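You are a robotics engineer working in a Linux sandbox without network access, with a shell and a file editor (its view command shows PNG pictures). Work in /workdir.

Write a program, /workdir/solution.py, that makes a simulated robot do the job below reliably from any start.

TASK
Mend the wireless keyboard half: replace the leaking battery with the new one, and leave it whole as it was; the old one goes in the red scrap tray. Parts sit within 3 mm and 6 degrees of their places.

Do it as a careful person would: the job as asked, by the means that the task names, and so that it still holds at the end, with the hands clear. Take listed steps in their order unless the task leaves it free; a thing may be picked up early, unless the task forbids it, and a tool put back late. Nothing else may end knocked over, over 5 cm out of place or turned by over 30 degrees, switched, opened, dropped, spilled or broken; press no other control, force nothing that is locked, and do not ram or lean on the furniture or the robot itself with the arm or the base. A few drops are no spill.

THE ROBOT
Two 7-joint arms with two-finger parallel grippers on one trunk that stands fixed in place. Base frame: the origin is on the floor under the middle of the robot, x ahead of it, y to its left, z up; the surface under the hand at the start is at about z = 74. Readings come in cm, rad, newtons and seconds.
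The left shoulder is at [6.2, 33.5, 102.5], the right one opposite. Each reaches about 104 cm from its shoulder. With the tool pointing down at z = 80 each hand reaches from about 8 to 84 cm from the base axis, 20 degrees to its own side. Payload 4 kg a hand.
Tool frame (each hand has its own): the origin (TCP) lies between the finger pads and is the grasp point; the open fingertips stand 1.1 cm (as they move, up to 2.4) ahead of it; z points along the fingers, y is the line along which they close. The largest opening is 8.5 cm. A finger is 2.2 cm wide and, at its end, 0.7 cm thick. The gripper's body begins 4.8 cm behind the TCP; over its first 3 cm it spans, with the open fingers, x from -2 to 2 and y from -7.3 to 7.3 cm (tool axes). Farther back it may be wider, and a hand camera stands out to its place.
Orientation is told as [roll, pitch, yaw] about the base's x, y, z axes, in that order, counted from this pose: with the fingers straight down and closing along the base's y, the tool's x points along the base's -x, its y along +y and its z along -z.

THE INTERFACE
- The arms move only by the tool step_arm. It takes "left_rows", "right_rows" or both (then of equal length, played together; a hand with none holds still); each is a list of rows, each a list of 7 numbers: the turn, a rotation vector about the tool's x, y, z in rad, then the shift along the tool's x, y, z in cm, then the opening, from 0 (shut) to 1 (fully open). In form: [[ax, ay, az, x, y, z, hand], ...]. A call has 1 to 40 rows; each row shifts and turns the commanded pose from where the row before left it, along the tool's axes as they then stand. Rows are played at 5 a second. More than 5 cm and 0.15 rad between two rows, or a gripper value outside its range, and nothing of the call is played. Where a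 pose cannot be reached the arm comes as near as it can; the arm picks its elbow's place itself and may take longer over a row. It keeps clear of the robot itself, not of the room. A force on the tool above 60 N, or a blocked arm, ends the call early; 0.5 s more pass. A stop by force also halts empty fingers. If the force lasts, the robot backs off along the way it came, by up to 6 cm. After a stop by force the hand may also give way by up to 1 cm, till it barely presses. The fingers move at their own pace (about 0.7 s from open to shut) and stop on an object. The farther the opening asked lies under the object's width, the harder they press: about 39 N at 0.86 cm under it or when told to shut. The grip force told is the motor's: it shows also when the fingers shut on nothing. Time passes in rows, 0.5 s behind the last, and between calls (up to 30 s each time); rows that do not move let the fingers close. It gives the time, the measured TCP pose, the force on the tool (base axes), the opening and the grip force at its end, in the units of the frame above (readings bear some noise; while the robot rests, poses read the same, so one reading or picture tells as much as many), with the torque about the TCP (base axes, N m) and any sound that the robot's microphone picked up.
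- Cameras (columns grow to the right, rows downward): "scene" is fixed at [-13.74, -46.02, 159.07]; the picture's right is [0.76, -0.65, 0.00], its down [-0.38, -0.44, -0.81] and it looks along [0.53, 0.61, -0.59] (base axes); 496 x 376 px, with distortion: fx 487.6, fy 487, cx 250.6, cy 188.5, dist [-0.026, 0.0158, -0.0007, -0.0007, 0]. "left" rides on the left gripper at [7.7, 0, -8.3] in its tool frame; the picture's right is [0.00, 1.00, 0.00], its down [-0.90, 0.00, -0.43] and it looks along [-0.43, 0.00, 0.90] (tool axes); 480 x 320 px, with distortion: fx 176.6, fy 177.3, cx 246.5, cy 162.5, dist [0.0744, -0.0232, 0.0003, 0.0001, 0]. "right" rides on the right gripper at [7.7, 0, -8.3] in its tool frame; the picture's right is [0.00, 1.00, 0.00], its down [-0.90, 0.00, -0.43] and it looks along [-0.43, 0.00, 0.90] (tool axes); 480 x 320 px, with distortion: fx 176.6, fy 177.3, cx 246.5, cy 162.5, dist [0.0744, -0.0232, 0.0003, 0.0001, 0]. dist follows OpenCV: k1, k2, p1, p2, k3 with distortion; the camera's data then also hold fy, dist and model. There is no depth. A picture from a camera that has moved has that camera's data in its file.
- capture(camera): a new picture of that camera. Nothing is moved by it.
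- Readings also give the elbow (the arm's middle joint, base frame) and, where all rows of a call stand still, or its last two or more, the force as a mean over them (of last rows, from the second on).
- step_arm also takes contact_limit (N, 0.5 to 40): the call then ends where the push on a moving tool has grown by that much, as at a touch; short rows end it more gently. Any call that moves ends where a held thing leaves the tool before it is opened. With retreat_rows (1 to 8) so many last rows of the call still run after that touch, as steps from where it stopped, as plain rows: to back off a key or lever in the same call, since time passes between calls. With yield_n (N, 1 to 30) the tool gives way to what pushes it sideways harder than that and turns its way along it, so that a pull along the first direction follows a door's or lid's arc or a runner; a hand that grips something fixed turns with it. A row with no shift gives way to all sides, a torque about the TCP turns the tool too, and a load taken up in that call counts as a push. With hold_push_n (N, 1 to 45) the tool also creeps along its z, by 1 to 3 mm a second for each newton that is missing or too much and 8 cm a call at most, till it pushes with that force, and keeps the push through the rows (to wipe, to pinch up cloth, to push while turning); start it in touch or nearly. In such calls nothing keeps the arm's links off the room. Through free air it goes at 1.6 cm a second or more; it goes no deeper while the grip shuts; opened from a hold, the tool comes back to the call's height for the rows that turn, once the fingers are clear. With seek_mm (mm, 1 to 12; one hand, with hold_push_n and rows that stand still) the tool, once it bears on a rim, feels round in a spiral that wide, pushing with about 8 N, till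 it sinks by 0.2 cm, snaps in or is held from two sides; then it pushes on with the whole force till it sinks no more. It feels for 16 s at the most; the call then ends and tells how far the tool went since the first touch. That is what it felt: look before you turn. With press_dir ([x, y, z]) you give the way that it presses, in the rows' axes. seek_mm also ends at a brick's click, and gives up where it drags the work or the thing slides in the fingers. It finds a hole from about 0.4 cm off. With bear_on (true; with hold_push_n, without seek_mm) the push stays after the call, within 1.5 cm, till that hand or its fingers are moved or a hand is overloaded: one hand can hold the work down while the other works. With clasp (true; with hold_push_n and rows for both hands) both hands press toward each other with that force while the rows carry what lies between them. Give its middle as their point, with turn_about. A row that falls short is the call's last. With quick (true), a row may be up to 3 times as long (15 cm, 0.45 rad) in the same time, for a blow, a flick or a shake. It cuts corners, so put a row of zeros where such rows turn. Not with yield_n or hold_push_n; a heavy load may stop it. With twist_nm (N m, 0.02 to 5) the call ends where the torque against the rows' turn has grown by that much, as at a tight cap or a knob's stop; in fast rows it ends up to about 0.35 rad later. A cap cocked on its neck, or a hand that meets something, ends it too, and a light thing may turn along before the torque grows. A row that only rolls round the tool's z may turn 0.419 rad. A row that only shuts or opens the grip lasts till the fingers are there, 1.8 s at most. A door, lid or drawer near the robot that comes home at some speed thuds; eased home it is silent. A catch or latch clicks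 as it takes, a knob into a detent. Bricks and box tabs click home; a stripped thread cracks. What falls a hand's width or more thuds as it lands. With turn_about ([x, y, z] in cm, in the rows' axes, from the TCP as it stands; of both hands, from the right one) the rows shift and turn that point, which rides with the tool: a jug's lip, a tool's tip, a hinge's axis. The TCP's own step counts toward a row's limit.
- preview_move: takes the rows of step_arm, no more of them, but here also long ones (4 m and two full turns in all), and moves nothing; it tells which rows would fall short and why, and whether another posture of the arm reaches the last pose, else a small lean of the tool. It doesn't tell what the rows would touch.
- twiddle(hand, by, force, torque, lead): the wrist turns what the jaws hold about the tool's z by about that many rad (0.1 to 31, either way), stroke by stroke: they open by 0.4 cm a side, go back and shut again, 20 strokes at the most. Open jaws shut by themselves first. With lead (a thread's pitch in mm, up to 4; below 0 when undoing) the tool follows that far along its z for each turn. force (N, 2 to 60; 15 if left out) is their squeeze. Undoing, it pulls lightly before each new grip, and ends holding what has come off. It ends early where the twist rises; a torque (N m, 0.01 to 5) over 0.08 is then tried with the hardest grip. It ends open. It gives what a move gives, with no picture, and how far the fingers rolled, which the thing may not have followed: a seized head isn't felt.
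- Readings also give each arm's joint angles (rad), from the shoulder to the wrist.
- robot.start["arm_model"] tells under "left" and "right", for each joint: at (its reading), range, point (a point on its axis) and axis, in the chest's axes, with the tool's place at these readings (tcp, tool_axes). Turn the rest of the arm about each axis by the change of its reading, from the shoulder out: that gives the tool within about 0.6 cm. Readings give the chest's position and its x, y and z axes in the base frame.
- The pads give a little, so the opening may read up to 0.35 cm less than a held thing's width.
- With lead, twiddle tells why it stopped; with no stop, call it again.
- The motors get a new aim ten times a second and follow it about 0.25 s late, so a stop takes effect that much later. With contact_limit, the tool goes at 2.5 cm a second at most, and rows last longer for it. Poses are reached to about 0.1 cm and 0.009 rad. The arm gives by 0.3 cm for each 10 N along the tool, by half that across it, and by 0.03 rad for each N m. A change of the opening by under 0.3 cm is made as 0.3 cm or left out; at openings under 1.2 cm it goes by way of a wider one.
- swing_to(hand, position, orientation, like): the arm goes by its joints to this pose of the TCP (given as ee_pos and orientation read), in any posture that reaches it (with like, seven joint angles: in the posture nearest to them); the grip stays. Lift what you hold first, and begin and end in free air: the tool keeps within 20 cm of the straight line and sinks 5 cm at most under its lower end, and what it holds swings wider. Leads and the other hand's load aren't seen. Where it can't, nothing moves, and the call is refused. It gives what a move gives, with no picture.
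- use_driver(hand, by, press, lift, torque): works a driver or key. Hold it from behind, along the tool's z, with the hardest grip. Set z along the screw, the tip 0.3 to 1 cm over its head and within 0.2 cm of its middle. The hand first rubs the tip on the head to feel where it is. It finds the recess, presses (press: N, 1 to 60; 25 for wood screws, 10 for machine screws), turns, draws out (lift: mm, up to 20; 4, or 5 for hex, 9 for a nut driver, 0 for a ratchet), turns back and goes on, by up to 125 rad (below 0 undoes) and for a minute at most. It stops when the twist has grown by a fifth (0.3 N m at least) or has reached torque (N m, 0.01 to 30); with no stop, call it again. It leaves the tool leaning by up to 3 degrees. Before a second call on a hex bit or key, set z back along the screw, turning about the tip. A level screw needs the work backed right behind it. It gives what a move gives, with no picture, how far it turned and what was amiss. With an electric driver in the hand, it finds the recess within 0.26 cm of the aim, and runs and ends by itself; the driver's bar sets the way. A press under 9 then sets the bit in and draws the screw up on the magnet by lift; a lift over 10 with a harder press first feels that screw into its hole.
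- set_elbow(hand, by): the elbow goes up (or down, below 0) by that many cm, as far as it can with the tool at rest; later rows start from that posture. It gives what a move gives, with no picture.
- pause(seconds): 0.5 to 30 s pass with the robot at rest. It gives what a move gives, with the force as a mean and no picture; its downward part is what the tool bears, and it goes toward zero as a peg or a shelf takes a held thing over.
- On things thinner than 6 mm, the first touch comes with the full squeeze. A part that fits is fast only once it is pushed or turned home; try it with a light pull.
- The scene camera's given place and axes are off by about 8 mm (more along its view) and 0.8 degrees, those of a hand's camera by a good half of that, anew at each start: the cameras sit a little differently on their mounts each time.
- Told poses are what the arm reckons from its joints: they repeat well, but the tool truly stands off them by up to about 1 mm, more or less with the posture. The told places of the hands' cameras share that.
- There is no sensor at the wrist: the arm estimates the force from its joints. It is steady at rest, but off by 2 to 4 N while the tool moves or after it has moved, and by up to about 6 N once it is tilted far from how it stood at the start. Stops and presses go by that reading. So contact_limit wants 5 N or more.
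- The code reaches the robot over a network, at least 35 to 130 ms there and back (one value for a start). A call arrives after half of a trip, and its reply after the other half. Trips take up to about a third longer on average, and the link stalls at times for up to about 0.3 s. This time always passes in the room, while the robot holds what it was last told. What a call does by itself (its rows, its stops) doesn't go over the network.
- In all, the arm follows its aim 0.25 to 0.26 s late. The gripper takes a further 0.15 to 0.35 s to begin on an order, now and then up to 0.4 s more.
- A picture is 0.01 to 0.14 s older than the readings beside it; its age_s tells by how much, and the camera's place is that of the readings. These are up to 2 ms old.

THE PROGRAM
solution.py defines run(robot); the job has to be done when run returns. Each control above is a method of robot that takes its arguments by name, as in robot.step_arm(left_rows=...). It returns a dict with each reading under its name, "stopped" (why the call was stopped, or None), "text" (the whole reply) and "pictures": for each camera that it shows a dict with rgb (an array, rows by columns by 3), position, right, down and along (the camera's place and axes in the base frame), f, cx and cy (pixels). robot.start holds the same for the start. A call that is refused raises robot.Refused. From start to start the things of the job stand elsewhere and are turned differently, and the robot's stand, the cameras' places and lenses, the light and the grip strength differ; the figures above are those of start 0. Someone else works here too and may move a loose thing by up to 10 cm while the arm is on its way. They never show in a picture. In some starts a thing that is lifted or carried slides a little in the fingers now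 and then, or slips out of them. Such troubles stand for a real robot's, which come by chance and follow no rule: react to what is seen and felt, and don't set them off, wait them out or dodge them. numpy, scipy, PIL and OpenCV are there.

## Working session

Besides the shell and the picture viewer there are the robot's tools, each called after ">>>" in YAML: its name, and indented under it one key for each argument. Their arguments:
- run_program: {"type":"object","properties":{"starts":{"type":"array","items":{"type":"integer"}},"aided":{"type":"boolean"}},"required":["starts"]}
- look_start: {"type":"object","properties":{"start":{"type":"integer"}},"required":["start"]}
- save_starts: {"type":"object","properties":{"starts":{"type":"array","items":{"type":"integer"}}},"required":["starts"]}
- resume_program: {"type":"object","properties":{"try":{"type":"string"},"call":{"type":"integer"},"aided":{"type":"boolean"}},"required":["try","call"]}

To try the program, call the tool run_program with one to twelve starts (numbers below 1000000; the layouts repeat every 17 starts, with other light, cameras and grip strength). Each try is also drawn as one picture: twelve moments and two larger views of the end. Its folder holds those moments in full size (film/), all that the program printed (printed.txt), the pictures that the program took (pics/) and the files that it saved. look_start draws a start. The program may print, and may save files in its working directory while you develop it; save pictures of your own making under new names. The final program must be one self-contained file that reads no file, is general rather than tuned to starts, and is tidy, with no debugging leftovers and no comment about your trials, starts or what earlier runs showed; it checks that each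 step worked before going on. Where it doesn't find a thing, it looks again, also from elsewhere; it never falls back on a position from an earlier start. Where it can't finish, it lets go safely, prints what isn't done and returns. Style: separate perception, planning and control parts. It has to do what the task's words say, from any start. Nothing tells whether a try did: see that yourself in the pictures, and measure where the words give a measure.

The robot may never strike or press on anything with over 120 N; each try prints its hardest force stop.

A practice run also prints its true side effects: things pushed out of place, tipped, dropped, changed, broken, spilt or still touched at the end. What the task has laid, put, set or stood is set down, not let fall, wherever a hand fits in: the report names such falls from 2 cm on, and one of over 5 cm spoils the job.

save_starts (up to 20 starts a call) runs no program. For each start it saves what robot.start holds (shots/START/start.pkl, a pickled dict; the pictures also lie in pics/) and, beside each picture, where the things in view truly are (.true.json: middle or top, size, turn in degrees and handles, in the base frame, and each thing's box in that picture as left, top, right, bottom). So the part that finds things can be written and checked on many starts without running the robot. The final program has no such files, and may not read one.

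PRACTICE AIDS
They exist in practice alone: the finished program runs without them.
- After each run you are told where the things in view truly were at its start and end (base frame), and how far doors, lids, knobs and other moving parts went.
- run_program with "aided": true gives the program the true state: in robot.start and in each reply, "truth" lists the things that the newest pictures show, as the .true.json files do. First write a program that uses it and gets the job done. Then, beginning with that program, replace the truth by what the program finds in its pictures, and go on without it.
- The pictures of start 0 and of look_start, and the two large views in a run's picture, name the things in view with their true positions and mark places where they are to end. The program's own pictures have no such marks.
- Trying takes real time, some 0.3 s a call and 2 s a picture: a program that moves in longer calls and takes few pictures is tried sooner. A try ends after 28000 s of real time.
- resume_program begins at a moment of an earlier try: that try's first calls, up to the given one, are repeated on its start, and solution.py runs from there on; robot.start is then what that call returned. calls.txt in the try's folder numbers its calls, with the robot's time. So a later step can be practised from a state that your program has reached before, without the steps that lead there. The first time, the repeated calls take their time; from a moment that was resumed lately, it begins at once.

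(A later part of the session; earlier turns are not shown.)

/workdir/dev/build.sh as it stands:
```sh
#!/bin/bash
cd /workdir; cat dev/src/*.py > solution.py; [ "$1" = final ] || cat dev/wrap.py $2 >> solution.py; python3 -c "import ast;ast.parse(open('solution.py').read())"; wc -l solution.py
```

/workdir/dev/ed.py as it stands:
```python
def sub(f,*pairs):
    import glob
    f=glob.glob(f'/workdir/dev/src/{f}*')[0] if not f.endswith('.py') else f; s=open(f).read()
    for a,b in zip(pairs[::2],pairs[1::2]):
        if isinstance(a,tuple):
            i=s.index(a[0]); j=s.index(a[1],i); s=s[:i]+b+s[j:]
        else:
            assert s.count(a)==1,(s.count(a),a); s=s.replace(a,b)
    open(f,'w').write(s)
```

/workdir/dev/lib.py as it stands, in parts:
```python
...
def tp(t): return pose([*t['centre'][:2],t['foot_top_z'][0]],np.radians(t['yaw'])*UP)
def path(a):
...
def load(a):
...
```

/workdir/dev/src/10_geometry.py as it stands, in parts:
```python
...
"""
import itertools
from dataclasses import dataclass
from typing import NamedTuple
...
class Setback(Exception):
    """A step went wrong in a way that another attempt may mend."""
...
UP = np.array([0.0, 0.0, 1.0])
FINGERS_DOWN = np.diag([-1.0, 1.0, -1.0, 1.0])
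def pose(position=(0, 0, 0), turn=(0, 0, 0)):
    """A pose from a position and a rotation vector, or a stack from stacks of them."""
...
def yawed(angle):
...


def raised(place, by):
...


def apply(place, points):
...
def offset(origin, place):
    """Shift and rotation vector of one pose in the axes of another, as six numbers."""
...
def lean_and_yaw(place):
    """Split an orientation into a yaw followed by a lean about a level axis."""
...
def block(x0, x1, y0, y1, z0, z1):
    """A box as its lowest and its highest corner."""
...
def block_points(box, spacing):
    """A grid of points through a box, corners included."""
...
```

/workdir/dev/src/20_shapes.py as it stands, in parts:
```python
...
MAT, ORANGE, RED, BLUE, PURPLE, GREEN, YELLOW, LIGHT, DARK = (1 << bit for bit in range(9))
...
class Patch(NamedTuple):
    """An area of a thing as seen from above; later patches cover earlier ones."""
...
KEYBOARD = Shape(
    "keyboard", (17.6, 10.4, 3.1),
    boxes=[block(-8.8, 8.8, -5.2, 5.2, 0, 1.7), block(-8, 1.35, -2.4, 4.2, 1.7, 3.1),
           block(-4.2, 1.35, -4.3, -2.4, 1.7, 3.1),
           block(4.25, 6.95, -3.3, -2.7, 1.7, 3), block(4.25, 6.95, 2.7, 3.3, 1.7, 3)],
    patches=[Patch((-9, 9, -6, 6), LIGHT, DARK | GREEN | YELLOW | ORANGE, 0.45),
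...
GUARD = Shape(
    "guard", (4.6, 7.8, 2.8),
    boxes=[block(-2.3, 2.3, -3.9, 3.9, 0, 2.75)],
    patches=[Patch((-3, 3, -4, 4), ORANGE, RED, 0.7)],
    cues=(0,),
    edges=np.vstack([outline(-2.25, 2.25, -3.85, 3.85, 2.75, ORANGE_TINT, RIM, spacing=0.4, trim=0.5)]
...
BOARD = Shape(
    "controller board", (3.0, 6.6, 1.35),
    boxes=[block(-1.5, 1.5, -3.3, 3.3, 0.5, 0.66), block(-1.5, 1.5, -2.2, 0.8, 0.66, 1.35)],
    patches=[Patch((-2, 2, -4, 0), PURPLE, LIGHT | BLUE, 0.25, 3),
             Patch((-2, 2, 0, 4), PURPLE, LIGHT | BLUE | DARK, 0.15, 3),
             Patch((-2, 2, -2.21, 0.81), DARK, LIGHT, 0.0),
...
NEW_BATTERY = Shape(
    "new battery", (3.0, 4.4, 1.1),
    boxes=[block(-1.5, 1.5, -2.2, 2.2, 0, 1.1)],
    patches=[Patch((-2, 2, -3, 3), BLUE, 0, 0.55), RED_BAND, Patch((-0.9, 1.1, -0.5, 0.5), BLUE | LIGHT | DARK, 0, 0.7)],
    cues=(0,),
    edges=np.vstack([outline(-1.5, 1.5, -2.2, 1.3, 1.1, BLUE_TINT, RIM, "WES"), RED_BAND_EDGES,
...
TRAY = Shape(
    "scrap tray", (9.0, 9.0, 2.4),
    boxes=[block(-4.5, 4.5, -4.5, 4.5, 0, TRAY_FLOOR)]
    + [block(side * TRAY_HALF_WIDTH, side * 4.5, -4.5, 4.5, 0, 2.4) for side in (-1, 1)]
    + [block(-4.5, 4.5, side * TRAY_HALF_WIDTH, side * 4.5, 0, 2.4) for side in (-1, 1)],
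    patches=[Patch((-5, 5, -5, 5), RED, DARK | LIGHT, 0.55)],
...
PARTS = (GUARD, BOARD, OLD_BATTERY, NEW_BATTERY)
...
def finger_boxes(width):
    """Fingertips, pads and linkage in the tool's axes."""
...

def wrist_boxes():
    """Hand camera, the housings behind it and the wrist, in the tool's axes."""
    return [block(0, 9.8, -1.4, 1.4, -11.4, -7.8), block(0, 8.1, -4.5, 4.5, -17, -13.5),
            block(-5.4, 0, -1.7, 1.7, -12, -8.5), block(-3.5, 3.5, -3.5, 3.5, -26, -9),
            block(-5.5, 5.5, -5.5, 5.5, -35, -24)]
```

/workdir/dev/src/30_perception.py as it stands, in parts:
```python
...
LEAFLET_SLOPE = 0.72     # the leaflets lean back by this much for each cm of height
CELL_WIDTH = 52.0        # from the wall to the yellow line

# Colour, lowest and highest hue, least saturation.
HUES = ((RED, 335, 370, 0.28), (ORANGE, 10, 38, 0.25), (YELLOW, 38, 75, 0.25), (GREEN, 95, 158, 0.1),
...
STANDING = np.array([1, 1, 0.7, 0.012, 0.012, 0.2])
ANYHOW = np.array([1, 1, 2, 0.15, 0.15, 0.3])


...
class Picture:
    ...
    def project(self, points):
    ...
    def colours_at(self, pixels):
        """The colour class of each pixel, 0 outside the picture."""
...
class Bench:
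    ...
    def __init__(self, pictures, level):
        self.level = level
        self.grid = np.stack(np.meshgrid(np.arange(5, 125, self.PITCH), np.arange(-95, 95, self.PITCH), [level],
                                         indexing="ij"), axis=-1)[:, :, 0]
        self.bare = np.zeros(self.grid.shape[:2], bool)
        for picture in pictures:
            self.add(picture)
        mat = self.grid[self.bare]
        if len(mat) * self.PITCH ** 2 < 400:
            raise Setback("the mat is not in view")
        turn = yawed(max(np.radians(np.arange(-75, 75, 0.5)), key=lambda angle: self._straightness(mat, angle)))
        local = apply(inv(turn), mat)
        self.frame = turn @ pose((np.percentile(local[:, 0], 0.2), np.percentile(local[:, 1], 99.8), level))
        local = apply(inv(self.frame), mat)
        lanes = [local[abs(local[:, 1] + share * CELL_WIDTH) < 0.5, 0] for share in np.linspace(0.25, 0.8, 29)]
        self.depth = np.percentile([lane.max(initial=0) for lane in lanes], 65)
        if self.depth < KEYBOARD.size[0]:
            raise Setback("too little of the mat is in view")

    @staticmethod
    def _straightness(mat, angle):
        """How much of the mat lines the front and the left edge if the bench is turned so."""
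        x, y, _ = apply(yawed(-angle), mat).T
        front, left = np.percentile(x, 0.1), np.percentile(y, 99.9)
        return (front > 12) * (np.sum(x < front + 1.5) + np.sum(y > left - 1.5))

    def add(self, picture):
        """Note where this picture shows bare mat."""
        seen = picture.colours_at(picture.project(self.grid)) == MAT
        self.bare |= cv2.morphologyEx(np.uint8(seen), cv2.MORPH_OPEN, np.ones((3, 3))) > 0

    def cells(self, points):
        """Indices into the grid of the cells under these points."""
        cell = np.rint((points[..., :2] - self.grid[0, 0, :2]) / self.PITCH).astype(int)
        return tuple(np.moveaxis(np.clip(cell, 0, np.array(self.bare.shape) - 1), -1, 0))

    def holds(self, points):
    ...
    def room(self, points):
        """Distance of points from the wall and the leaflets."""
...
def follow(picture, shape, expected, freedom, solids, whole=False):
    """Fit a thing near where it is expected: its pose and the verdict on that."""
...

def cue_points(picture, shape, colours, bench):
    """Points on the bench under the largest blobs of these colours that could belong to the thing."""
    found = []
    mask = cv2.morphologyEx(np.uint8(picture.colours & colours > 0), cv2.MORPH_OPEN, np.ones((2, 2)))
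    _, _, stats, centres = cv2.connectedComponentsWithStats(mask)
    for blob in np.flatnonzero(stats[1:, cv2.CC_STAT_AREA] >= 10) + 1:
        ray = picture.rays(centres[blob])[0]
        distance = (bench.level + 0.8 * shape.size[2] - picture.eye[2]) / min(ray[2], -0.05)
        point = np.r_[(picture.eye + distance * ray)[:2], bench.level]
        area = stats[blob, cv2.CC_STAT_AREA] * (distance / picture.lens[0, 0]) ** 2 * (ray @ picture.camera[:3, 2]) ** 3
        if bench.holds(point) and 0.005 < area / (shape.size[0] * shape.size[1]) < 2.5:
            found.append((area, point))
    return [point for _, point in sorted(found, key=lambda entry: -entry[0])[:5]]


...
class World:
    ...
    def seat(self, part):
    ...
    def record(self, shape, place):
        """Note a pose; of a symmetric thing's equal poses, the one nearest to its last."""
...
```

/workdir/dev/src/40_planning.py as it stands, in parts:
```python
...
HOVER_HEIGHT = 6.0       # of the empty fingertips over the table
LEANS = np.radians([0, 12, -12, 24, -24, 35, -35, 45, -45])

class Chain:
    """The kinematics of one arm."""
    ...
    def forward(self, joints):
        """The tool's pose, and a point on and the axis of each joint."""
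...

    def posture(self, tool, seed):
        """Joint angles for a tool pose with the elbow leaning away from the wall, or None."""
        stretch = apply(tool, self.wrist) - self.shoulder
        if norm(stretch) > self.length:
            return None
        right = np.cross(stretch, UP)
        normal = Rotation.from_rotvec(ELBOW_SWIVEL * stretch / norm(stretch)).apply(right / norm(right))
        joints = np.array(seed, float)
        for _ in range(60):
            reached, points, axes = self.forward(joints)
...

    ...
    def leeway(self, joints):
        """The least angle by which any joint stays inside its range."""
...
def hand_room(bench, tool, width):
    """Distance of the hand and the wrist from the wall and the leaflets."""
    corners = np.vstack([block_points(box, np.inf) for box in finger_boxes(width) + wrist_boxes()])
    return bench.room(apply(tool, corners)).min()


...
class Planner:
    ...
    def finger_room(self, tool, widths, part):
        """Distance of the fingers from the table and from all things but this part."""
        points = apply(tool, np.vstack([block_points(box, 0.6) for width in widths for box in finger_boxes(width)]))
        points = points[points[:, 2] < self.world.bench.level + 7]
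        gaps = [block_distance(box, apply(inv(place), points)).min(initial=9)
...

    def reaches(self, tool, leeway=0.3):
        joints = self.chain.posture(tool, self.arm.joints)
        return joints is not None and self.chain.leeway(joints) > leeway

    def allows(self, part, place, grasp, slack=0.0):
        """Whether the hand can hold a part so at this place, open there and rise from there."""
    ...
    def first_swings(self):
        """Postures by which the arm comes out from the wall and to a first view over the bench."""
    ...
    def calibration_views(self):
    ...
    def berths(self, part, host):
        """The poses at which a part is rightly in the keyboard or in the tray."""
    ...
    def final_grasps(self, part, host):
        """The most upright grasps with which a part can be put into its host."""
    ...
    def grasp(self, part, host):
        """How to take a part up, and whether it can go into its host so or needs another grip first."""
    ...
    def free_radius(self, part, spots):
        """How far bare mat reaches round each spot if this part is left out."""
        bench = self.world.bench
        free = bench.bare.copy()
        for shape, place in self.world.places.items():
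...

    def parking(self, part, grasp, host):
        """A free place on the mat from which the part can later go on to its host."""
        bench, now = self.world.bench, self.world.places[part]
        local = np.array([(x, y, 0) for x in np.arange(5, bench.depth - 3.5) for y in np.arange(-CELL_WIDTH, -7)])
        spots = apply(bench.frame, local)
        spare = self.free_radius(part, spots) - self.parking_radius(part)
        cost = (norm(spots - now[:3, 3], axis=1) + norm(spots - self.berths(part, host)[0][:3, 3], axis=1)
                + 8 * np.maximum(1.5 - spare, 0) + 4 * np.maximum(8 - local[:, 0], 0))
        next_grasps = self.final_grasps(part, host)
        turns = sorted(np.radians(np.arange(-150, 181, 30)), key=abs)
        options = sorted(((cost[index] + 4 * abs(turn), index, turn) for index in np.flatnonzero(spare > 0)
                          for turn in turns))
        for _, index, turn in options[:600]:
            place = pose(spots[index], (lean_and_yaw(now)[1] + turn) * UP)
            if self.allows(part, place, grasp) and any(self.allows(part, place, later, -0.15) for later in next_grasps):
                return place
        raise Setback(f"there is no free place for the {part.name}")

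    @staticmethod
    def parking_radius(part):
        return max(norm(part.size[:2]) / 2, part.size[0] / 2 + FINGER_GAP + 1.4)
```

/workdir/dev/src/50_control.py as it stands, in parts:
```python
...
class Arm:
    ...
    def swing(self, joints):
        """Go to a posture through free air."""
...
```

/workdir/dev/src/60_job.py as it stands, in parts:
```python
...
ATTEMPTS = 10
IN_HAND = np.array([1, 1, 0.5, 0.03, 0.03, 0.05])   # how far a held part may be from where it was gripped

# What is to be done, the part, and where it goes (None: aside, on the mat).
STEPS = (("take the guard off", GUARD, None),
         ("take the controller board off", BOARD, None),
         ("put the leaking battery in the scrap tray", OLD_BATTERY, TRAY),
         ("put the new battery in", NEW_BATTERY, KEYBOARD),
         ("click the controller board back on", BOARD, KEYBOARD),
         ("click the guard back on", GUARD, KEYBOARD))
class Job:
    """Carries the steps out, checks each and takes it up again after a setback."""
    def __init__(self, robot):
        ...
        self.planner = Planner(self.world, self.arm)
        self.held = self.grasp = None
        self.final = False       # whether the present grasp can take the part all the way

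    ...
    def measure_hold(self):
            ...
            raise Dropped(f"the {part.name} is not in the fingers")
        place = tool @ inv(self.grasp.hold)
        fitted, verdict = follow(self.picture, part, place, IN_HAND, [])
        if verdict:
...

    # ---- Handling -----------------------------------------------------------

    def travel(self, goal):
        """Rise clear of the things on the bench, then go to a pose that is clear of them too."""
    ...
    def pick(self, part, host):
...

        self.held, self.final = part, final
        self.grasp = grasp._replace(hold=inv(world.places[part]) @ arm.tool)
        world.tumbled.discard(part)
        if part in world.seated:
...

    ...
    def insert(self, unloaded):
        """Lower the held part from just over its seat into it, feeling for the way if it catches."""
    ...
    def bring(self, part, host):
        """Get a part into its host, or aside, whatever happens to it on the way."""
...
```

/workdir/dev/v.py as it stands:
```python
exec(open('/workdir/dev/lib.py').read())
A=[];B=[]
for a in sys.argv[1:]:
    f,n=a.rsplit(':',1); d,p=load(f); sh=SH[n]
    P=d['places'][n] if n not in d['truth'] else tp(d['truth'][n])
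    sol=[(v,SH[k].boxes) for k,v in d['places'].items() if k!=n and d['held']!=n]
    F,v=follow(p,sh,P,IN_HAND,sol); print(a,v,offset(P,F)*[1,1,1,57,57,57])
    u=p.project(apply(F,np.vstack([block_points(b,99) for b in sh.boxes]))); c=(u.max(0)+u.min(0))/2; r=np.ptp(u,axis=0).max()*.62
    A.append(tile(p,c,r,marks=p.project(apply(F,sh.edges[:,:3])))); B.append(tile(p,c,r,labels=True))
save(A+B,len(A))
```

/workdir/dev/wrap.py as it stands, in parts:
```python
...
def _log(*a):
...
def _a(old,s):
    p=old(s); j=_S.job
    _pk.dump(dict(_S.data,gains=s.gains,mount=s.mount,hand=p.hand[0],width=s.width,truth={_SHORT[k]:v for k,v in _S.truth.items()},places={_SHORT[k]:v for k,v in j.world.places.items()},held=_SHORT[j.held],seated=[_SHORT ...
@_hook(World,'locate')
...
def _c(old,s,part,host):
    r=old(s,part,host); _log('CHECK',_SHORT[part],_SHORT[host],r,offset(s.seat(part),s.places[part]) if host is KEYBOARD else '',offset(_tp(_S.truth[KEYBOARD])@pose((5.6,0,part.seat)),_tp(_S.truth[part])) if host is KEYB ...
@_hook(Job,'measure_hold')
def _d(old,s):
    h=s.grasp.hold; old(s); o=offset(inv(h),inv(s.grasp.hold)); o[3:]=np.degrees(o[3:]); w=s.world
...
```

View /workdir/dev/m.png

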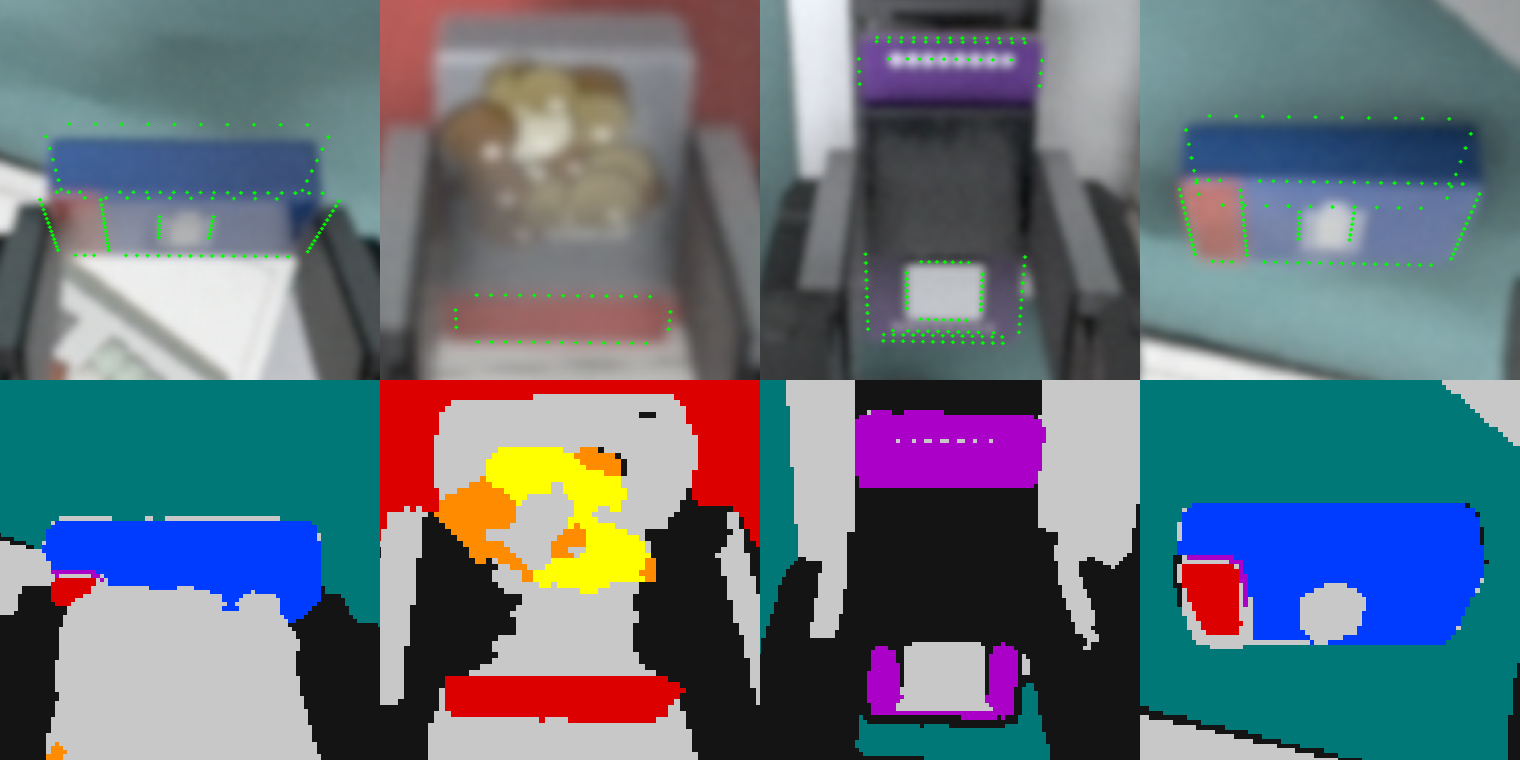

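```bash
cd /workdir/dev && export OMP_NUM_THREADS=1 OPENBLAS_NUM_THREADS=1 && cat > /tmp/e.py <<'E'
import sys; sys.path.insert(0,'/workdir/dev')
from ed import sub
sub('10','import itertools\n','import functools\nimport itertools\n')
sub('20',('def wrist_boxes','            block(-5.5'),'''@functools.lru_cache(maxsize=64)
def hand_points(width, spacing):
    """Points through fingers, hand camera, the housings behind it and the wrist, in the tool's axes."""
    wrist = [block(0, 9.8, -1.4, 1.4, -11.4, -7.8), block(0, 8.1, -4.5, 4.5, -17, -13.5),
             block(-5.4, 0, -1.7, 1.7, -12, -8.5), block(-3.5, 3.5, -3.5, 3.5, -26, -9),
 ''','''-35, -24)]
''','''-35, -24)]
    return np.vstack([block_points(box, spacing) for box in finger_boxes(width)]
                     + [block_points(box, 3 * spacing) for box in wrist])
''',
'Patch((-2, 2, -3, 3), BLUE, 0, 0.55)','Patch((-2, 2, -3, 3), BLUE, 0, 0.55)')
sub('30','''        self.bare = np.zeros(self.grid.shape[:2], bool)
''','''        self.seen = np.zeros(self.grid.shape[:2], int)
''','mat = self.grid[self.bare]','mat = self.grid[self.seen & MAT > 0]',
('    def add(self','    def cells'),'''    def add(self, picture):
        """Note where this picture shows the mat or the yellow line on it."""
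        colours = picture.colours_at(picture.project(self.grid)) & (MAT | YELLOW)
        self.seen |= colours * cv2.morphologyEx(np.uint8(colours > 0), cv2.MORPH_OPEN, np.ones((3, 3)))

    @property
    def bare(self):
        return cv2.morphologyEx(np.uint8(self.seen > 0), cv2.MORPH_CLOSE, np.ones((3, 3))) > 0

''','np.array(self.bare.shape)','np.array(self.seen.shape)')
sub('40',
'LEANS = np.radians([0, 12, -12, 24, -24, 35, -35, 45, -45])','LEANS = np.radians([0, 12, -12, 24, -24, 35, -35, 45, -45, 55, -55])',
'''    def posture(self, tool, seed):
        """Joint angles for a tool pose with the elbow leaning away from the wall, or None."""
        stretch = apply(tool, self.wrist) - self.shoulder
''','''    def stretch(self, tool):
        """From the shoulder to the wrist."""
        return apply(tool, self.wrist) - self.shoulder

    def posture(self, tool, seed):
        """Joint angles for a tool pose with the elbow leaning away from the wall, or None."""
        stretch = self.stretch(tool)
''',
'''    corners = np.vstack([block_points(box, np.inf) for box in finger_boxes(width) + wrist_boxes()])
    return bench.room(apply(tool, corners)).min()
''','''    return bench.room(apply(tool, hand_points(width, np.inf))).min()
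''',
'''        """Distance of the fingers from the table and from all things but this part."""
        points = apply(tool, np.vstack([block_points(box, 0.6) for width in widths for box in finger_boxes(width)]))
''','''        """Distance of the hand from the table and from all things but this part."""
        points = apply(tool, np.vstack([hand_points(width, 0.6) for width in widths]))
''',
'''        joints = self.chain.posture(tool, self.arm.joints)
        return joints is not None and''','''        if norm(self.chain.stretch(tool)) > self.chain.length - 3 * leeway:
            return False
        joints = self.chain.posture(tool, self.arm.joints)
        return joints is not None and''',
'free = bench.bare.copy()','free = bench.bare',
('    def parking(self','    @staticmethod\n    def parking_radius'),'''    def parking(self, part, grasp, host):
        """A free place on the mat from which the part can later go on to its host, or else be gripped anew."""
        bench, now = self.world.bench, self.world.places[part]
        local = np.array([(x, y, 0) for x in np.arange(5, bench.depth - 3.5) for y in np.arange(-CELL_WIDTH - 10, -7)])
        spots = apply(bench.frame, local)
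        spare = self.free_radius(part, spots) - self.parking_radius(part)
        cost = (norm(spots - now[:3, 3], axis=1) + norm(spots - self.berths(part, host)[0][:3, 3], axis=1)
                + 8 * np.maximum(1.5 - spare, 0) + 4 * np.maximum(8 - local[:, 0], 0)
                + 3 * np.maximum(5 - CELL_WIDTH - local[:, 1], 0))
        options = []
        for turn, later in itertools.product(np.radians(np.arange(-150, 181, 30)), self.final_grasps(part, host)):
            turned = yawed(lean_and_yaw(now)[1] + turn)
            stretch = np.max([norm(spots + self.chain.stretch(turned @ each.hold), axis=1) for each in (grasp, later)], axis=0)
            options += [(cost[index] + 4 * abs(turn), index, turned, later)
                        for index in np.flatnonzero((spare > 0) & (stretch < self.chain.length - 2))]
        for _, index, turned, later in sorted(options, key=lambda option: option[0])[:2000]:
            place = pose(spots[index]) @ turned
            if self.allows(part, place, grasp) and self.allows(part, place, later, -0.15):
                return place
        raise Setback(f"there is no free place for the {part.name}")

'''.replace(', or else be gripped anew',''))
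E
python3 /tmp/e.py
cat > sim.py <<'E'
# planning-only simulator: perfect sight, kinematic arm, a mover
exec(open('/workdir/dev/lib.py').read())
from multiprocessing import Pool
import traceback
NM={'wireless keyboard half':KEYBOARD,'new battery':NEW_BATTERY,'red scrap tray':TRAY}
class Mock:
    Refused=KeyError
    def __init__(s,d): s.start=d; s.r=dict(d); s.ch={h:Chain(d,h) for h in('left','right')}; s.room=99; s.lee=9; s.J=None; s.n=0; s.gap=9
    def set(s,h,q,T=None):
        T=s.ch[h].forward(q)[0] if T is None else T; s.r[h+'_joint angles']=q; s.r[h+'_ee_pos']=T[:3,3]; s.r[h+'_orientation']=Rotation.from_matrix((T@FINGERS_DOWN)[:3,:3]).as_euler('xyz'); return s.r
    def step_arm(s,**k):
        h='left' if 'left_rows' in k else 'right'; J=s.J; s.r['text']=''; s.r['stopped']=None; s.n+=1
        if h!=J.arm.hand: return s.r
        q=np.array(s.r[h+'_joint angles']); T=J.arm.aim
        for r in k[h+'_rows']:
            assert norm(r[:3])<.1501 and norm(r[3:6])<5.001,r
            T0=T; T=T@pose(r[3:6],r[:3]); q2=s.ch[h].posture(T,q)
            if q2 is None: s.lee=-9; continue
            if abs(q2-q).max()>1.2: s.lee=min(s.lee,-5)
            q=q2; s.lee=min(s.lee,s.ch[h].leeway(q)); s.room=min(s.room,hand_room(J.world.bench,T,round(J.arm.width,1)))
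            w=r[6]*8.5
            if w==0:
                if not s.held:
                    p=min(PARTS,key=lambda p:norm(apply(s.true[p],(0,0,p.grip))-apply(T,(0,0,2.3)))+9*(p is not J.cur)); s.held=p; s.hold=inv(T)@s.true[p]
                w=s.held.size[int(abs(s.hold[1,1])>.7)]; P=T@s.hold; seat=s.true[KEYBOARD]@pose((5.6,0,s.held.seat))
                inkb=norm((P-seat)[:2,3])<.3; fl=seat[2,3] if inkb else 74.4 if norm((P-s.true[TRAY])[:2,3])<2 else 74
                if P[2,3]<fl-.01 and r[5]>0:
                    T=raised(T,fl-P[2,3]); s.r['stopped']='touch'; s.r['text']='heard snap'*inkb
                s.true[s.held]=T@s.hold
            else: s.held=None
            s.r[h+'_width']=w
            if s.r['stopped']: break
        return s.set(h,q,T)
    def set_elbow(s,**k): return s.r
    def swing_to(s,hand,like,**k): return s.set(hand,np.array(like))
def trial(a):
    st,seed=a; rng=np.random.default_rng([st,seed]); d=pickle.load(open(f'/workdir/shots/{st}/start.pkl','rb')); M=Mock(d); J=M.J=Job(M); M.held=None; M.true={}; other={}; ev=[]
    for f in glob.glob(f'/workdir/shots/{st}/pics/*true.json'):
        for t in json.load(open(f))['things']:
            if 'centre' in t and t['name'] in NM: M.true[NM[t['name']]]=tp(t)
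            elif 'centre' in t and 'leaflet' not in t['name'] and 'controller' not in t['name']: other[t['name']]=t
    if len(M.true)<3: return f'{a} no truth'
    W=J.world; b=W.bench
    for p in W.seated: M.true[p]=M.true[KEYBOARD]@pose((5.6,0,p.seat))
    b.depth=28.5; L=apply(inv(b.frame),b.grid); m=(L[...,0]>0)&(L[...,0]<b.depth)&(L[...,1]<0)&(L[...,1]>-75)
    for t in other.values(): m&=~(abs(apply(inv(tp(t)),b.grid)[...,:2])<np.array(t['size'][:2])/2+1).all(-1)
    b.seen=m*MAT
    for k in (KEYBOARD,TRAY,NEW_BATTERY): W.record(k,M.true[k])
    mover=[None,NEW_BATTERY,NEW_BATTERY,GUARD,BOARD,NEW_BATTERY,TRAY,KEYBOARD][seed%8]; done=[]
    def sees(shape):
        if shape is mover and shape and not done and (J.host is not None or shape is KEYBOARD):
            done.append(1)
            for i in range(100):
                an=rng.uniform(0,7); P=pose(rng.uniform(5,10)*np.array([np.cos(an),np.sin(an),0]))@M.true[shape]@yawed(rng.uniform(-.4,.4))
                pts=apply(P,block_points(block(-shape.size[0]/2,shape.size[0]/2,-shape.size[1]/2,shape.size[1]/2,0,0),1))
                if J.planner.free_radius(shape,pts).min()>1.5 or shape is KEYBOARD and apply(inv(b.frame),pts)[:,0].min()>0 and b.room(pts).min()>1 and min(norm(pts-M.true[k][:3,3],axis=1).min() for k in(TRAY,NEW_BATTERY))>6:
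                    M.true[shape]=P; ev.append(f'moved {shape.name[:5]} {apply(inv(b.frame),P[:3,3])[:2].round()} r{norm((P[:3,3]-J.arm.chain.shoulder)[:2]):.0f}'); break
            for p in W.seated: M.true[p]=M.true[KEYBOARD]@pose((5.6,0,p.seat))
        for k,v in M.true.items(): W.record(k,v)
        J.picture=None; return True
    J.sees=sees; W.locate=lambda *a,**k:True
    g0=J.planner.grasp
    def g(p,h):
        r,f=g0(p,h); e=f'{p.name[:14]}:{np.degrees(r.lean):.0f}{"" if r.across else "L"}{"" if f or not h else " staged"}'
        if (r.lean or not r.across or (h and not f)) and e not in ev: ev.append(e)
        return r,f
    J.planner.grasp=g
    t=time.process_time(); res='ok'
    try:
        for q in J.planner.first_swings(): J.arm.swing(q)
        for v in J.planner.calibration_views(): J.travel(v)
        for _,p,h in STEPS: J.cur=p; J.host=h; J.bring(p,h)
    except (Unfinished,Setback) as e: res=f'FAIL {e}'
    except Exception: res='CRASH '+traceback.format_exc()[-400:]
    return f'{st}.{seed} {res} room {M.room:.1f} lee {M.lee:.2f} n {M.n} {time.process_time()-t:.0f}s {ev}'
if __name__=='__main__':
    cv2.setNumThreads(1)
    for r in Pool(2).imap(trial,[(s,k) for s in eval(sys.argv[1]) for k in eval(sys.argv[2])]): print(r,flush=True)
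E
time python3 sim.py 'range(17)' '[0]'
```

```text
0.0 CRASH bring
  File "<string>", line 1300, in put
  File "<string>", line 1070, in move
  File "<string>", line 1052, in _play
  File "/workdir/dev/sim.py", line 28, in step_arm
    T=raised(T,fl-P[2,3]); s.r['stopped']='touch'; s.r['text']='heard snap'*inkb
                                                               ~~~~~~~~~~~~^~~~~
TypeError: can't multiply sequence by non-int of type 'numpy.bool'
 room 6.1 lee 0.52 n 17 0s []
1.0 CRASH bring
  File "<string>", line 1300, in put
  File "<string>", line 1070, in move
  File "<string>", line 1052, in _play
  File "/workdir/dev/sim.py", line 28, in step_arm
    T=raised(T,fl-P[2,3]); s.r['stopped']='touch'; s.r['text']='heard snap'*inkb
                                                               ~~~~~~~~~~~~^~~~~
TypeError: can't multiply sequence by non-int of type 'numpy.bool'
 room 5.9 lee 0.36 n 16 1s []
2.0 CRASH bring
  File "<string>", line 1300, in put
  File "<string>", line 1070, in move
  File "<string>", line 1052, in _play
  File "/workdir/dev/sim.py", line 28, in step_arm
    T=raised(T,fl-P[2,3]); s.r['stopped']='touch'; s.r['text']='heard snap'*inkb
                                                               ~~~~~~~~~~~~^~~~~
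TypeError: can't multiply sequence by non-int of type 'numpy.bool'
 room 13.5 lee 0.48 n 18 1s []
3.0 CRASH bring
  File "<string>", line 1300, in put
  File "<string>", line 1070, in move
  File "<string>", line 1052, in _play
  File "/workdir/dev/sim.py", line 28, in step_arm
    T=raised(T,fl-P[2,3]); s.r['stopped']='touch'; s.r['text']='heard snap'*inkb
                                                               ~~~~~~~~~~~~^~~~~
TypeError: can't multiply sequence by non-int of type 'numpy.bool'
 room 8.6 lee 0.34 n 17 1s []
4.0 CRASH bring
  File "<string>", line 1300, in put
  File "<string>", line 1070, in move
  File "<string>", line 1052, in _play
  File "/workdir/dev/sim.py", line 28, in step_arm
    T=raised(T,fl-P[2,3]); s.r['stopped']='touch'; s.r['text']='heard snap'*inkb
                                                               ~~~~~~~~~~~~^~~~~
TypeError: can't multiply sequence by non-int of type 'numpy.bool'
 room 12.4 lee 0.31 n 18 1s []
5.0 CRASH bring
  File "<string>", line 1300, in put
  File "<string>", line 1070, in move
  File "<string>", line 1052, in _play
  File "/workdir/dev/sim.py", line 28, in step_arm
    T=raised(T,fl-P[2,3]); s.r['stopped']='touch'; s.r['text']='heard snap'*inkb
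                                                               ~~~~~~~~~~~~^~~~~
TypeError: can't multiply sequence by non-int of type 'numpy.bool'
 room 16.0 lee 0.49 n 16 1s []
6.0 CRASH bring
  File "<string>", line 1300, in put
  File "<string>", line 1070, in move
  File "<string>", line 1052, in _play
  File "/workdir/dev/sim.py", line 28, in step_arm
    T=raised(T,fl-P[2,3]); s.r['stopped']='touch'; s.r['text']='heard snap'*inkb
                                                               ~~~~~~~~~~~~^~~~~
TypeError: can't multiply sequence by non-int of type 'numpy.bool'
 room 5.8 lee 0.33 n 17 1s []
7.0 CRASH bring
  File "<string>", line 1300, in put
  File "<string>", line 1070, in move
  File "<string>", line 1052, in _play
  File "/workdir/dev/sim.py", line 28, in step_arm
    T=raised(T,fl-P[2,3]); s.r['stopped']='touch'; s.r['text']='heard snap'*inkb
                                                               ~~~~~~~~~~~~^~~~~
TypeError: can't multiply sequence by non-int of type 'numpy.bool'
 room 12.0 lee 0.33 n 17 1s []
8.0 CRASH bring
  File "<string>", line 1300, in put
  File "<string>", line 1070, in move
  File "<string>", line 1052, in _play
  File "/workdir/dev/sim.py", line 28, in step_arm
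    T=raised(T,fl-P[2,3]); s.r['stopped']='touch'; s.r['text']='heard snap'*inkb
                                                               ~~~~~~~~~~~~^~~~~
TypeError: can't multiply sequence by non-int of type 'numpy.bool'
 room 9.6 lee 0.53 n 17 1s []
9.0 CRASH bring
  File "<string>", line 1300, in put
  File "<string>", line 1070, in move
  File "<string>", line 1052, in _play
  File "/workdir/dev/sim.py", line 28, in step_arm
    T=raised(T,fl-P[2,3]); s.r['stopped']='touch'; s.r['text']='heard snap'*inkb
                                                               ~~~~~~~~~~~~^~~~~
TypeError: can't multiply sequence by non-int of type 'numpy.bool'
 room 10.5 lee 0.48 n 17 1s []
10.0 CRASH bring
  File "<string>", line 1300, in put
  File "<string>", line 1070, in move
  File "<string>", line 1052, in _play
  File "/workdir/dev/sim.py", line 28, in step_arm
    T=raised(T,fl-P[2,3]); s.r['stopped']='touch'; s.r['text']='heard snap'*inkb
                                                               ~~~~~~~~~~~~^~~~~
TypeError: can't multiply sequence by non-int of type 'numpy.bool'
 room 14.2 lee 0.32 n 17 1s []
11.0 CRASH bring
  File "<string>", line 1300, in put
  File "<string>", line 1070, in move
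  File "<string>", line 1052, in _play
  File "/workdir/dev/sim.py", line 28, in step_arm
    T=raised(T,fl-P[2,3]); s.r['stopped']='touch'; s.r['text']='heard snap'*inkb
                                                               ~~~~~~~~~~~~^~~~~
TypeError: can't multiply sequence by non-int of type 'numpy.bool'
 room 8.1 lee 0.52 n 18 1s []
12.0 CRASH bring
  File "<string>", line 1300, in put
  File "<string>", line 1070, in move
  File "<string>", line 1052, in _play
  File "/workdir/dev/sim.py", line 28, in step_arm
    T=raised(T,fl-P[2,3]); s.r['stopped']='touch'; s.r['text']='heard snap'*inkb
                                                               ~~~~~~~~~~~~^~~~~
TypeError: can't multiply sequence by non-int of type 'numpy.bool'
 room 7.8 lee 0.42 n 17 1s []
13.0 CRASH bring
  File "<string>", line 1300, in put
  File "<string>", line 1070, in move
  File "<string>", line 1052, in _play
  File "/workdir/dev/sim.py", line 28, in step_arm
    T=raised(T,fl-P[2,3]); s.r['stopped']='touch'; s.r['text']='heard snap'*inkb
                                                               ~~~~~~~~~~~~^~~~~
TypeError: can't multiply sequence by non-int of type 'numpy.bool'
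 room 13.0 lee 0.34 n 17 1s []
14.0 CRASH bring
  File "<string>", line 1300, in put
  File "<string>", line 1070, in move
  File "<string>", line 1052, in _play
  File "/workdir/dev/sim.py", line 28, in step_arm
    T=raised(T,fl-P[2,3]); s.r['stopped']='touch'; s.r['text']='heard snap'*inkb
                                                               ~~~~~~~~~~~~^~~~~
TypeError: can't multiply sequence by non-int of type 'numpy.bool'
 room 12.1 lee 0.31 n 17 1s []
15.0 CRASH bring
  File "<string>", line 1300, in put
  File "<string>", line 1070, in move
  File "<string>", line 1052, in _play
  File "/workdir/dev/sim.py", line 28, in step_arm
    T=raised(T,fl-P[2,3]); s.r['stopped']='touch'; s.r['text']='heard snap'*inkb
                                                               ~~~~~~~~~~~~^~~~~
TypeError: can't multiply sequence by non-int of type 'numpy.bool'
 room 6.1 lee 0.46 n 18 0s []
16.0 CRASH bring
  File "<string>", line 1300, in put
  File "<string>", line 1070, in move
  File "<string>", line 1052, in _play
  File "/workdir/dev/sim.py", line 28, in step_arm
    T=raised(T,fl-P[2,3]); s.r['stopped']='touch'; s.r['text']='heard snap'*inkb
                                                               ~~~~~~~~~~~~^~~~~
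TypeError: can't multiply sequence by non-int of type 'numpy.bool'
 room 11.9 lee 0.41 n 17 1s []
real	0m10.932s
user	0m20.014s
sys	0m0.335s
```

```bash
cd /workdir/dev && export OMP_NUM_THREADS=1 OPENBLAS_NUM_THREADS=1 && sed -i "s/'heard snap'\*inkb/'heard snap'*int(inkb)/; s/traceback.format_exc()\[-400:\]/repr(traceback.format_exc()[-160:])/" sim.py && time python3 sim.py 'range(17)' '[0]' | cut -c1-200 | head -20
```

```text
0.0 ok room 1.0 lee 0.44 n 97 2s ['new battery:12L staged']
1.0 ok room 1.2 lee 0.36 n 96 3s ['new battery:35L staged']
2.0 ok room 1.3 lee 0.48 n 98 2s ['new battery:0 staged']
3.0 ok room 1.3 lee 0.34 n 85 2s []
4.0 ok room 2.6 lee 0.31 n 82 1s []
5.0 ok room 4.8 lee 0.31 n 95 3s ['new battery:35L staged']
6.0 ok room 2.0 lee 0.33 n 102 2s ['new battery:12L staged']
7.0 ok room 1.8 lee 0.33 n 86 2s []
8.0 ok room 1.7 lee 0.39 n 102 2s ['new battery:0L staged']
9.0 ok room 1.8 lee 0.31 n 86 1s []
10.0 ok room 4.0 lee 0.32 n 83 2s []
11.0 ok room 4.4 lee 0.49 n 85 1s []
12.0 ok room 3.0 lee 0.42 n 82 1s []
13.0 ok room 2.4 lee 0.34 n 85 3s []
14.0 ok room 1.9 lee 0.31 n 86 1s []
15.0 ok room 1.2 lee 0.41 n 97 2s ['new battery:45 staged']
16.0 ok room 2.9 lee 0.41 n 82 1s []
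real	0m20.366s
user	0m39.390s
sys	0m0.217s
```

```bash
cd /workdir/dev && export OMP_NUM_THREADS=1 OPENBLAS_NUM_THREADS=1 && cat > /tmp/e.py <<'E'
import sys; sys.path.insert(0,'/workdir/dev')
from ed import sub
sub('30','''ANYHOW = np.array([1, 1, 2, 0.15, 0.15, 0.3])
''','''HELD = np.array([1, 1, 0.5, 0.03, 0.03, 0.05])
ANYHOW = np.array([1, 1, 2, 0.15, 0.15, 0.3])
''','''def cue_points(''','''def follow_held(picture, part, expected, gripped, closing_axis):
    """The pose of a part in the fingers, or None; gripped is its pose if it has not stirred in them.

    A picture tells a small part's direction far better than its distance, so the distance is
    weighed against what a grip allows: the pads centre the part, and it may sag between them.
    """
    place, verdict = follow(picture, part, expected, HELD, [])
    if not verdict:
        return None
    sight = part.size[2] * UP - apply(inv(place), picture.eye)
    sight /= norm(sight)
    stiffness = (RANGE_ERROR / np.array([0.05, 0.05, 0.4])) ** 2 * (np.arange(3) != closing_axis)
    return place @ pose(sight * (stiffness * offset(place, gripped)[:3] @ sight) / (stiffness @ sight ** 2 + 1))


def cue_points(''',
'''CELL_WIDTH = 52.0        # from the wall to the yellow line
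''','''CELL_WIDTH = 52.0        # from the wall to the yellow line
RANGE_ERROR = 0.15       # of a part's distance from the hand camera
''')
sub('60','''IN_HAND = np.array([1, 1, 0.5, 0.03, 0.03, 0.05])   # how far a held part may be from where it was gripped
''','',
('        place = tool @ inv(self.grasp.hold)\n        fitted','    # ---- Handling'),'''        place = follow_held(self.picture, part, tool @ inv(self.grasp.hold), tool @ inv(self.first_hold),
                            closing_axis=0 if self.grasp.across else 1)
        if place is not None:
            self.grasp = self.grasp._replace(hold=inv(place) @ tool)
        self.world.places[part] = tool @ inv(self.grasp.hold)

''','self.held = self.grasp = None','self.held = self.grasp = self.first_hold = None',
'''        self.grasp = grasp._replace(hold=inv(world.places[part]) @ arm.tool)
''','''        self.first_hold = inv(world.places[part]) @ arm.tool
        self.grasp = grasp._replace(hold=self.first_hold)
''')
sub('wrap.py',"r=old(s,part,host); _log('CHECK'","r=old(s,part,host)\n    if _sys._getframe(2).f_code.co_name=='locate': return r\n    _log('CHECK'",
"width=s.width,","width=s.width,first=j.first_hold,hold=j.grasp and j.grasp.hold,across=j.grasp and j.grasp.across,")
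sub('v.py','IN_HAND','HELD')
E
python3 /tmp/e.py; ./build.sh; (time python3 sim.py 'range(17)' 'range(1,16)') > /tmp/sim.txt 2>&1 &
```

```text
1512 solution.py
```

>>> run_program:
  starts: [1]
  aided: true

```text
start 1: the program ran to its end; ended at 312 s after 231 calls; force stops 0; side effects: none; picture: runs/015_start1/film.png
truly, at the start (base frame, cm): wireless keyboard half middle [49.8, 24.7, 75.5], turned -42.0 degrees; new battery middle [43.6, 43.0, 74.5], turned -31.0 degrees; controller guard middle [54.0, 21.0, 77.1], turned -42.0 degrees; red scrap tray top [55.0, 5.0, 74.4], turned -90.0 degrees; macro pad board middle [46.8, -17.0, 76.4], turned -89.0 degrees; red scrap tray middle [55.0, 5.0, 75.2], turned -90.0 degrees; board rest middle [51.5, -17.0, 74.7], turned -90.0 degrees; four-key switch plate middle [56.2, -17.0, 75.7], turned -91.0 degrees; battery leaflet middle [73.0, 21.0, 87.3], turned -91.0 degrees
truly, at the end (base frame, cm): wireless keyboard half middle [49.8, 24.7, 75.5], turned -42.0 degrees; controller guard middle [54.0, 21.0, 77.1], turned -42.0 degrees; leaking battery middle [55.0, 4.9, 74.9], turned 0.0 degrees; red scrap tray top [55.0, 5.0, 74.4], turned -90.0 degrees; battery leaflet middle [73.0, 21.0, 87.3], turned -91.0 degrees; red scrap tray middle [55.0, 5.0, 75.2], turned -90.0 degrees; macro pad base middle [55.0, -37.5, 75.7], turned -90.0 degrees; macro pad leaflet middle [73.7, -35.5, 87.3], turned -90.0 degrees; macro pad board middle [46.8, -17.0, 76.4], turned -89.0 degrees; four-key switch plate middle [56.2, -17.0, 75.7], turned -91.0 degrees; board rest middle [51.5, -17.0, 74.7], turned -90.0 degrees
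The battery is replaced and the keyboard is whole.
```

```bash
cd /workdir && grep -E "READY|STEP|!!|END|CHECK|hold" runs/015_start1/log.txt | cut -c1-200; cat /tmp/sim.txt | wc -l
```

```text
 18    38 READY left mount [-0.05 -0.19  0.25 -0.09 -0.01  0.19] level 74.07 [35.18 48.53] 0.5 28.4 err [0.14 0.1  0.07 0.   0.   0.25] tilt 0
 18    38 STEP guard -
 27    50   hold guard [ 0.02  0.02 -0.01 -0.04  0.77 -0.14] err [ 0.18  0.    0.08 -0.16  0.58  0.07] tilt 0 seat [ 0.17 -0.03  3.08 -0.04  0.54 -0.25] 
 29    52   hold guard [ 0.02 -0.01  0.03  0.01 -0.02  0.01] err [ 0.24  0.06  0.16  0.08  0.05 -0.09] tilt 1  
 34    60 CHECK guard - True   False
 34    60 STEP board -
 44    70   hold board [-0.01 -0.03  0.2   0.23  0.25  0.18] err [ 0.2  -0.03  0.35  0.13  0.03  0.43] tilt 0 seat [ 0.2  -0.07  1.64  0.23  0.02  0.18] 
 46    72   hold board [ 0.05  0.   -0.02  0.77  0.83 -0.2 ] err [0.13 0.02 0.27 0.72 0.81 0.29] tilt 0  
 51    80 CHECK board - True   False
 51    80 STEP old tray
 60    89 !! hold unmeasured old [ 0.  0.  0.  0.  0. -0.] err [ 0.16  0.04  0.12 -0.04 -0.02  0.47] tilt 0 seat [ 0.13 -0.01  2.41 -0.   -0.11  0.11] 
 63    92   hold old [-0.    0.01 -0.07  0.04  0.14  0.39] err [ 0.12  0.02  0.2  -0.28  0.23  0.35] tilt 0  
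 68   100 CHECK old tray True   False
 68   100 STEP new kb
 82   119   hold new [-0.03  0.12  0.   -0.02 -1.07 -0.4 ] err [ 0.18  0.11  0.07 -0.02 -1.11  0.54] tilt 0  
 86   127   hold new [-0.07  0.1   0.06  0.13  0.28  0.07] err [ 0.16  0.25  0.22  0.32  0.38 -0.14] tilt 1  
106   156 CHECK new kb False [-12.42  14.13  -1.72  -0.     0.    -0.85] [-12.58  14.17  -1.7    0.     0.    -0.86] False
120   174   hold new [ 0.01 -0.02 -0.01 -0.27  0.84 -0.34] err [ 0.08  0.1   0.01 -0.1   0.84  0.11] tilt 0  
125   179   hold new [ 0.09 -0.04  0.1  -1.41  0.15  0.19] err [ 0.2   0.09  0.18 -1.4  -0.04  0.4 ] tilt 1 seat [ 0.11 -0.03  2.39 -1.46  0.08  0.13] 
127   181   hold new [ 0.01  0.02 -0.04  1.07 -0.26  0.12] err [ 0.18  0.07  0.16  0.77 -0.58  0.4 ] tilt 2 seat [ 0.06  0.01  0.75  0.92 -0.55  0.03] 
130   185 !! hold unmeasured new [-0.  0.  0.  0. -0.  0.] err [ 0.17  0.09  0.11 -0.04  0.16  0.41] tilt 1 seat [ 0.01  0.   -0.01  0.13  0.21 -0.01] 
142   200 CHECK new kb True [ 0.04  0.02 -0.01  0.06  0.03  0.02] [-0.    0.06  0.    0.    0.    0.02] False
142   200 STEP board kb
150   211   hold board [ 0.11 -0.01  0.09 -0.3  -0.52  0.62] err [ 0.07  0.17  0.17 -0.23 -0.51  0.03] tilt 0  
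152   212   hold board [ 0.01  0.    0.07 -0.25 -0.23 -0.01] err [ 0.14  0.16  0.3  -0.19 -0.52  0.5 ] tilt 0 seat [-0.   -0.05  1.45 -0.26 -0.42  0.21] 
154   214   hold board [-0.05 -0.01 -0.06 -0.08 -0.05 -0.07] err [ 0.11  0.17  0.26 -0.21 -0.52  0.54] tilt 0 seat [ 0.03  0.01  0.71 -0.11 -0.24  0.23] 
157   217   hold board [ 0.06  0.01  0.08  0.14 -0.18 -0.05] err [ 0.14  0.24  0.26  0.21 -0.3   0.38] tilt 1 seat [ 0.12  0.12  0.55  0.29 -0.1   0.03] 
160   220   hold board [-0.03 -0.01 -0.06 -0.24 -0.15 -0.  ] err [ 0.08  0.19  0.21 -0.66 -0.56 -0.02] tilt 0 seat [-0.03 -0.11  0.57 -0.57 -0.23 -0.32] 
165   241   hold board [ 0.04  0.01  0.03 -0.16  0.74 -0.04] err [0.08 0.22 0.22 0.32 0.18 0.22] tilt 1 seat [ 0.09  0.17  0.17  0.37  0.59 -0.02] 
173   249 CHECK board kb True [ 0.03  0.06  0.17 -0.02  0.   -0.  ] [-0.    0.06  0.    0.    0.    0.  ] True
173   249 STEP guard kb
184   264   hold guard [ 0.08 -0.02 -0.   -0.64  0.16 -0.07] err [ 0.12  0.    0.16 -0.1   0.33  0.06] tilt 0  
186   266   hold guard [-0.04  0.02  0.16  0.12  0.11  0.11] err [ 0.12  0.02  0.22  0.14 -0.13  0.39] tilt 1 seat [-0.02 -0.03  3.29  0.25  0.29  0.18] 
188   268   hold guard [ 0.05 -0.02 -0.11  0.03 -0.11 -0.01] err [ 0.18  0.04  0.18  0.17 -0.24  0.38] tilt 1 seat [ 0.07 -0.01  0.77  0.23 -0.26  0.03] 
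191   272   hold guard [ 0.    0.    0.01 -0.1   0.16  0.07] err [ 0.13  0.03  0.19  0.07 -0.08  0.45] tilt 1 seat [0.04 0.02 0.18 0.14 0.04 0.17] 
201   281 CHECK guard kb False [ 0.03  0.58  0.14 -0.01 -0.   -0.  ] [-0.    0.06  0.    0.    0.    0.  ] True
212   293   hold guard [-0.03  0.01 -0.02 -0.08 -0.08  0.08] err [ 0.12 -0.12  0.3  -0.14 -0.46  0.25] tilt 0 seat [ 0.15 -0.13  3.19 -0.09 -0.28  0.01] 
214   294   hold guard [ 0.   -0.01  0.01  0.05 -0.03  0.04] err [ 0.08 -0.08  0.26 -0.14 -0.49  0.29] tilt 0 seat [ 0.05 -0.02  3.14 -0.09 -0.31  0.05] 
216   296   hold guard [-0.    0.01 -0.    0.09 -0.01  0.08] err [ 0.09 -0.1   0.29  0.23 -0.1   0.37] tilt 1 seat [-0.    0.04  0.83  0.41 -0.11  0.11] 
219   300   hold guard [ 0.    0.01  0.04 -0.03  0.05  0.03] err [ 0.12 -0.09  0.29 -0.32 -0.05  0.29] tilt 0 seat [ 0.01 -0.06  0.3  -0.23  0.07  0.11] 
230   310 CHECK guard kb True [ 0.03 -0.09  0.14 -0.01 -0.   -0.  ] [-0.    0.06  0.    0.    0.    0.  ] True
231   312 END cpu 26
259
```

```bash
cd /workdir && grep -c " ok " /tmp/sim.txt; grep -v " ok " /tmp/sim.txt | cut -c1-220 | head -20; awk '$2=="ok" && ($4<0.7 || $6<0.15)' /tmp/sim.txt | cut -c1-200 | head -20
```

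```text
252
1.13 FAIL there is no room to grip the new battery room 1.3 lee 0.36 n 46 2s ['new battery:35L staged', 'moved new b [18. -4.] r48']
5.10 FAIL there is no room to grip the new battery room 4.8 lee 0.49 n 45 4s ['new battery:35L staged', 'moved new b [ 23. -11.] r95']
15.5 FAIL there is no room to grip the new battery room 1.2 lee 0.46 n 48 1s ['new battery:45 staged', 'moved new b [19. -4.] r49']

real	6m16.717s
user	12m3.595s
sys	0m1.348s
11.1 ok room 1.1 lee -5.00 n 108 2s ['moved new b [16. -4.] r47', 'new battery:45L staged']
```

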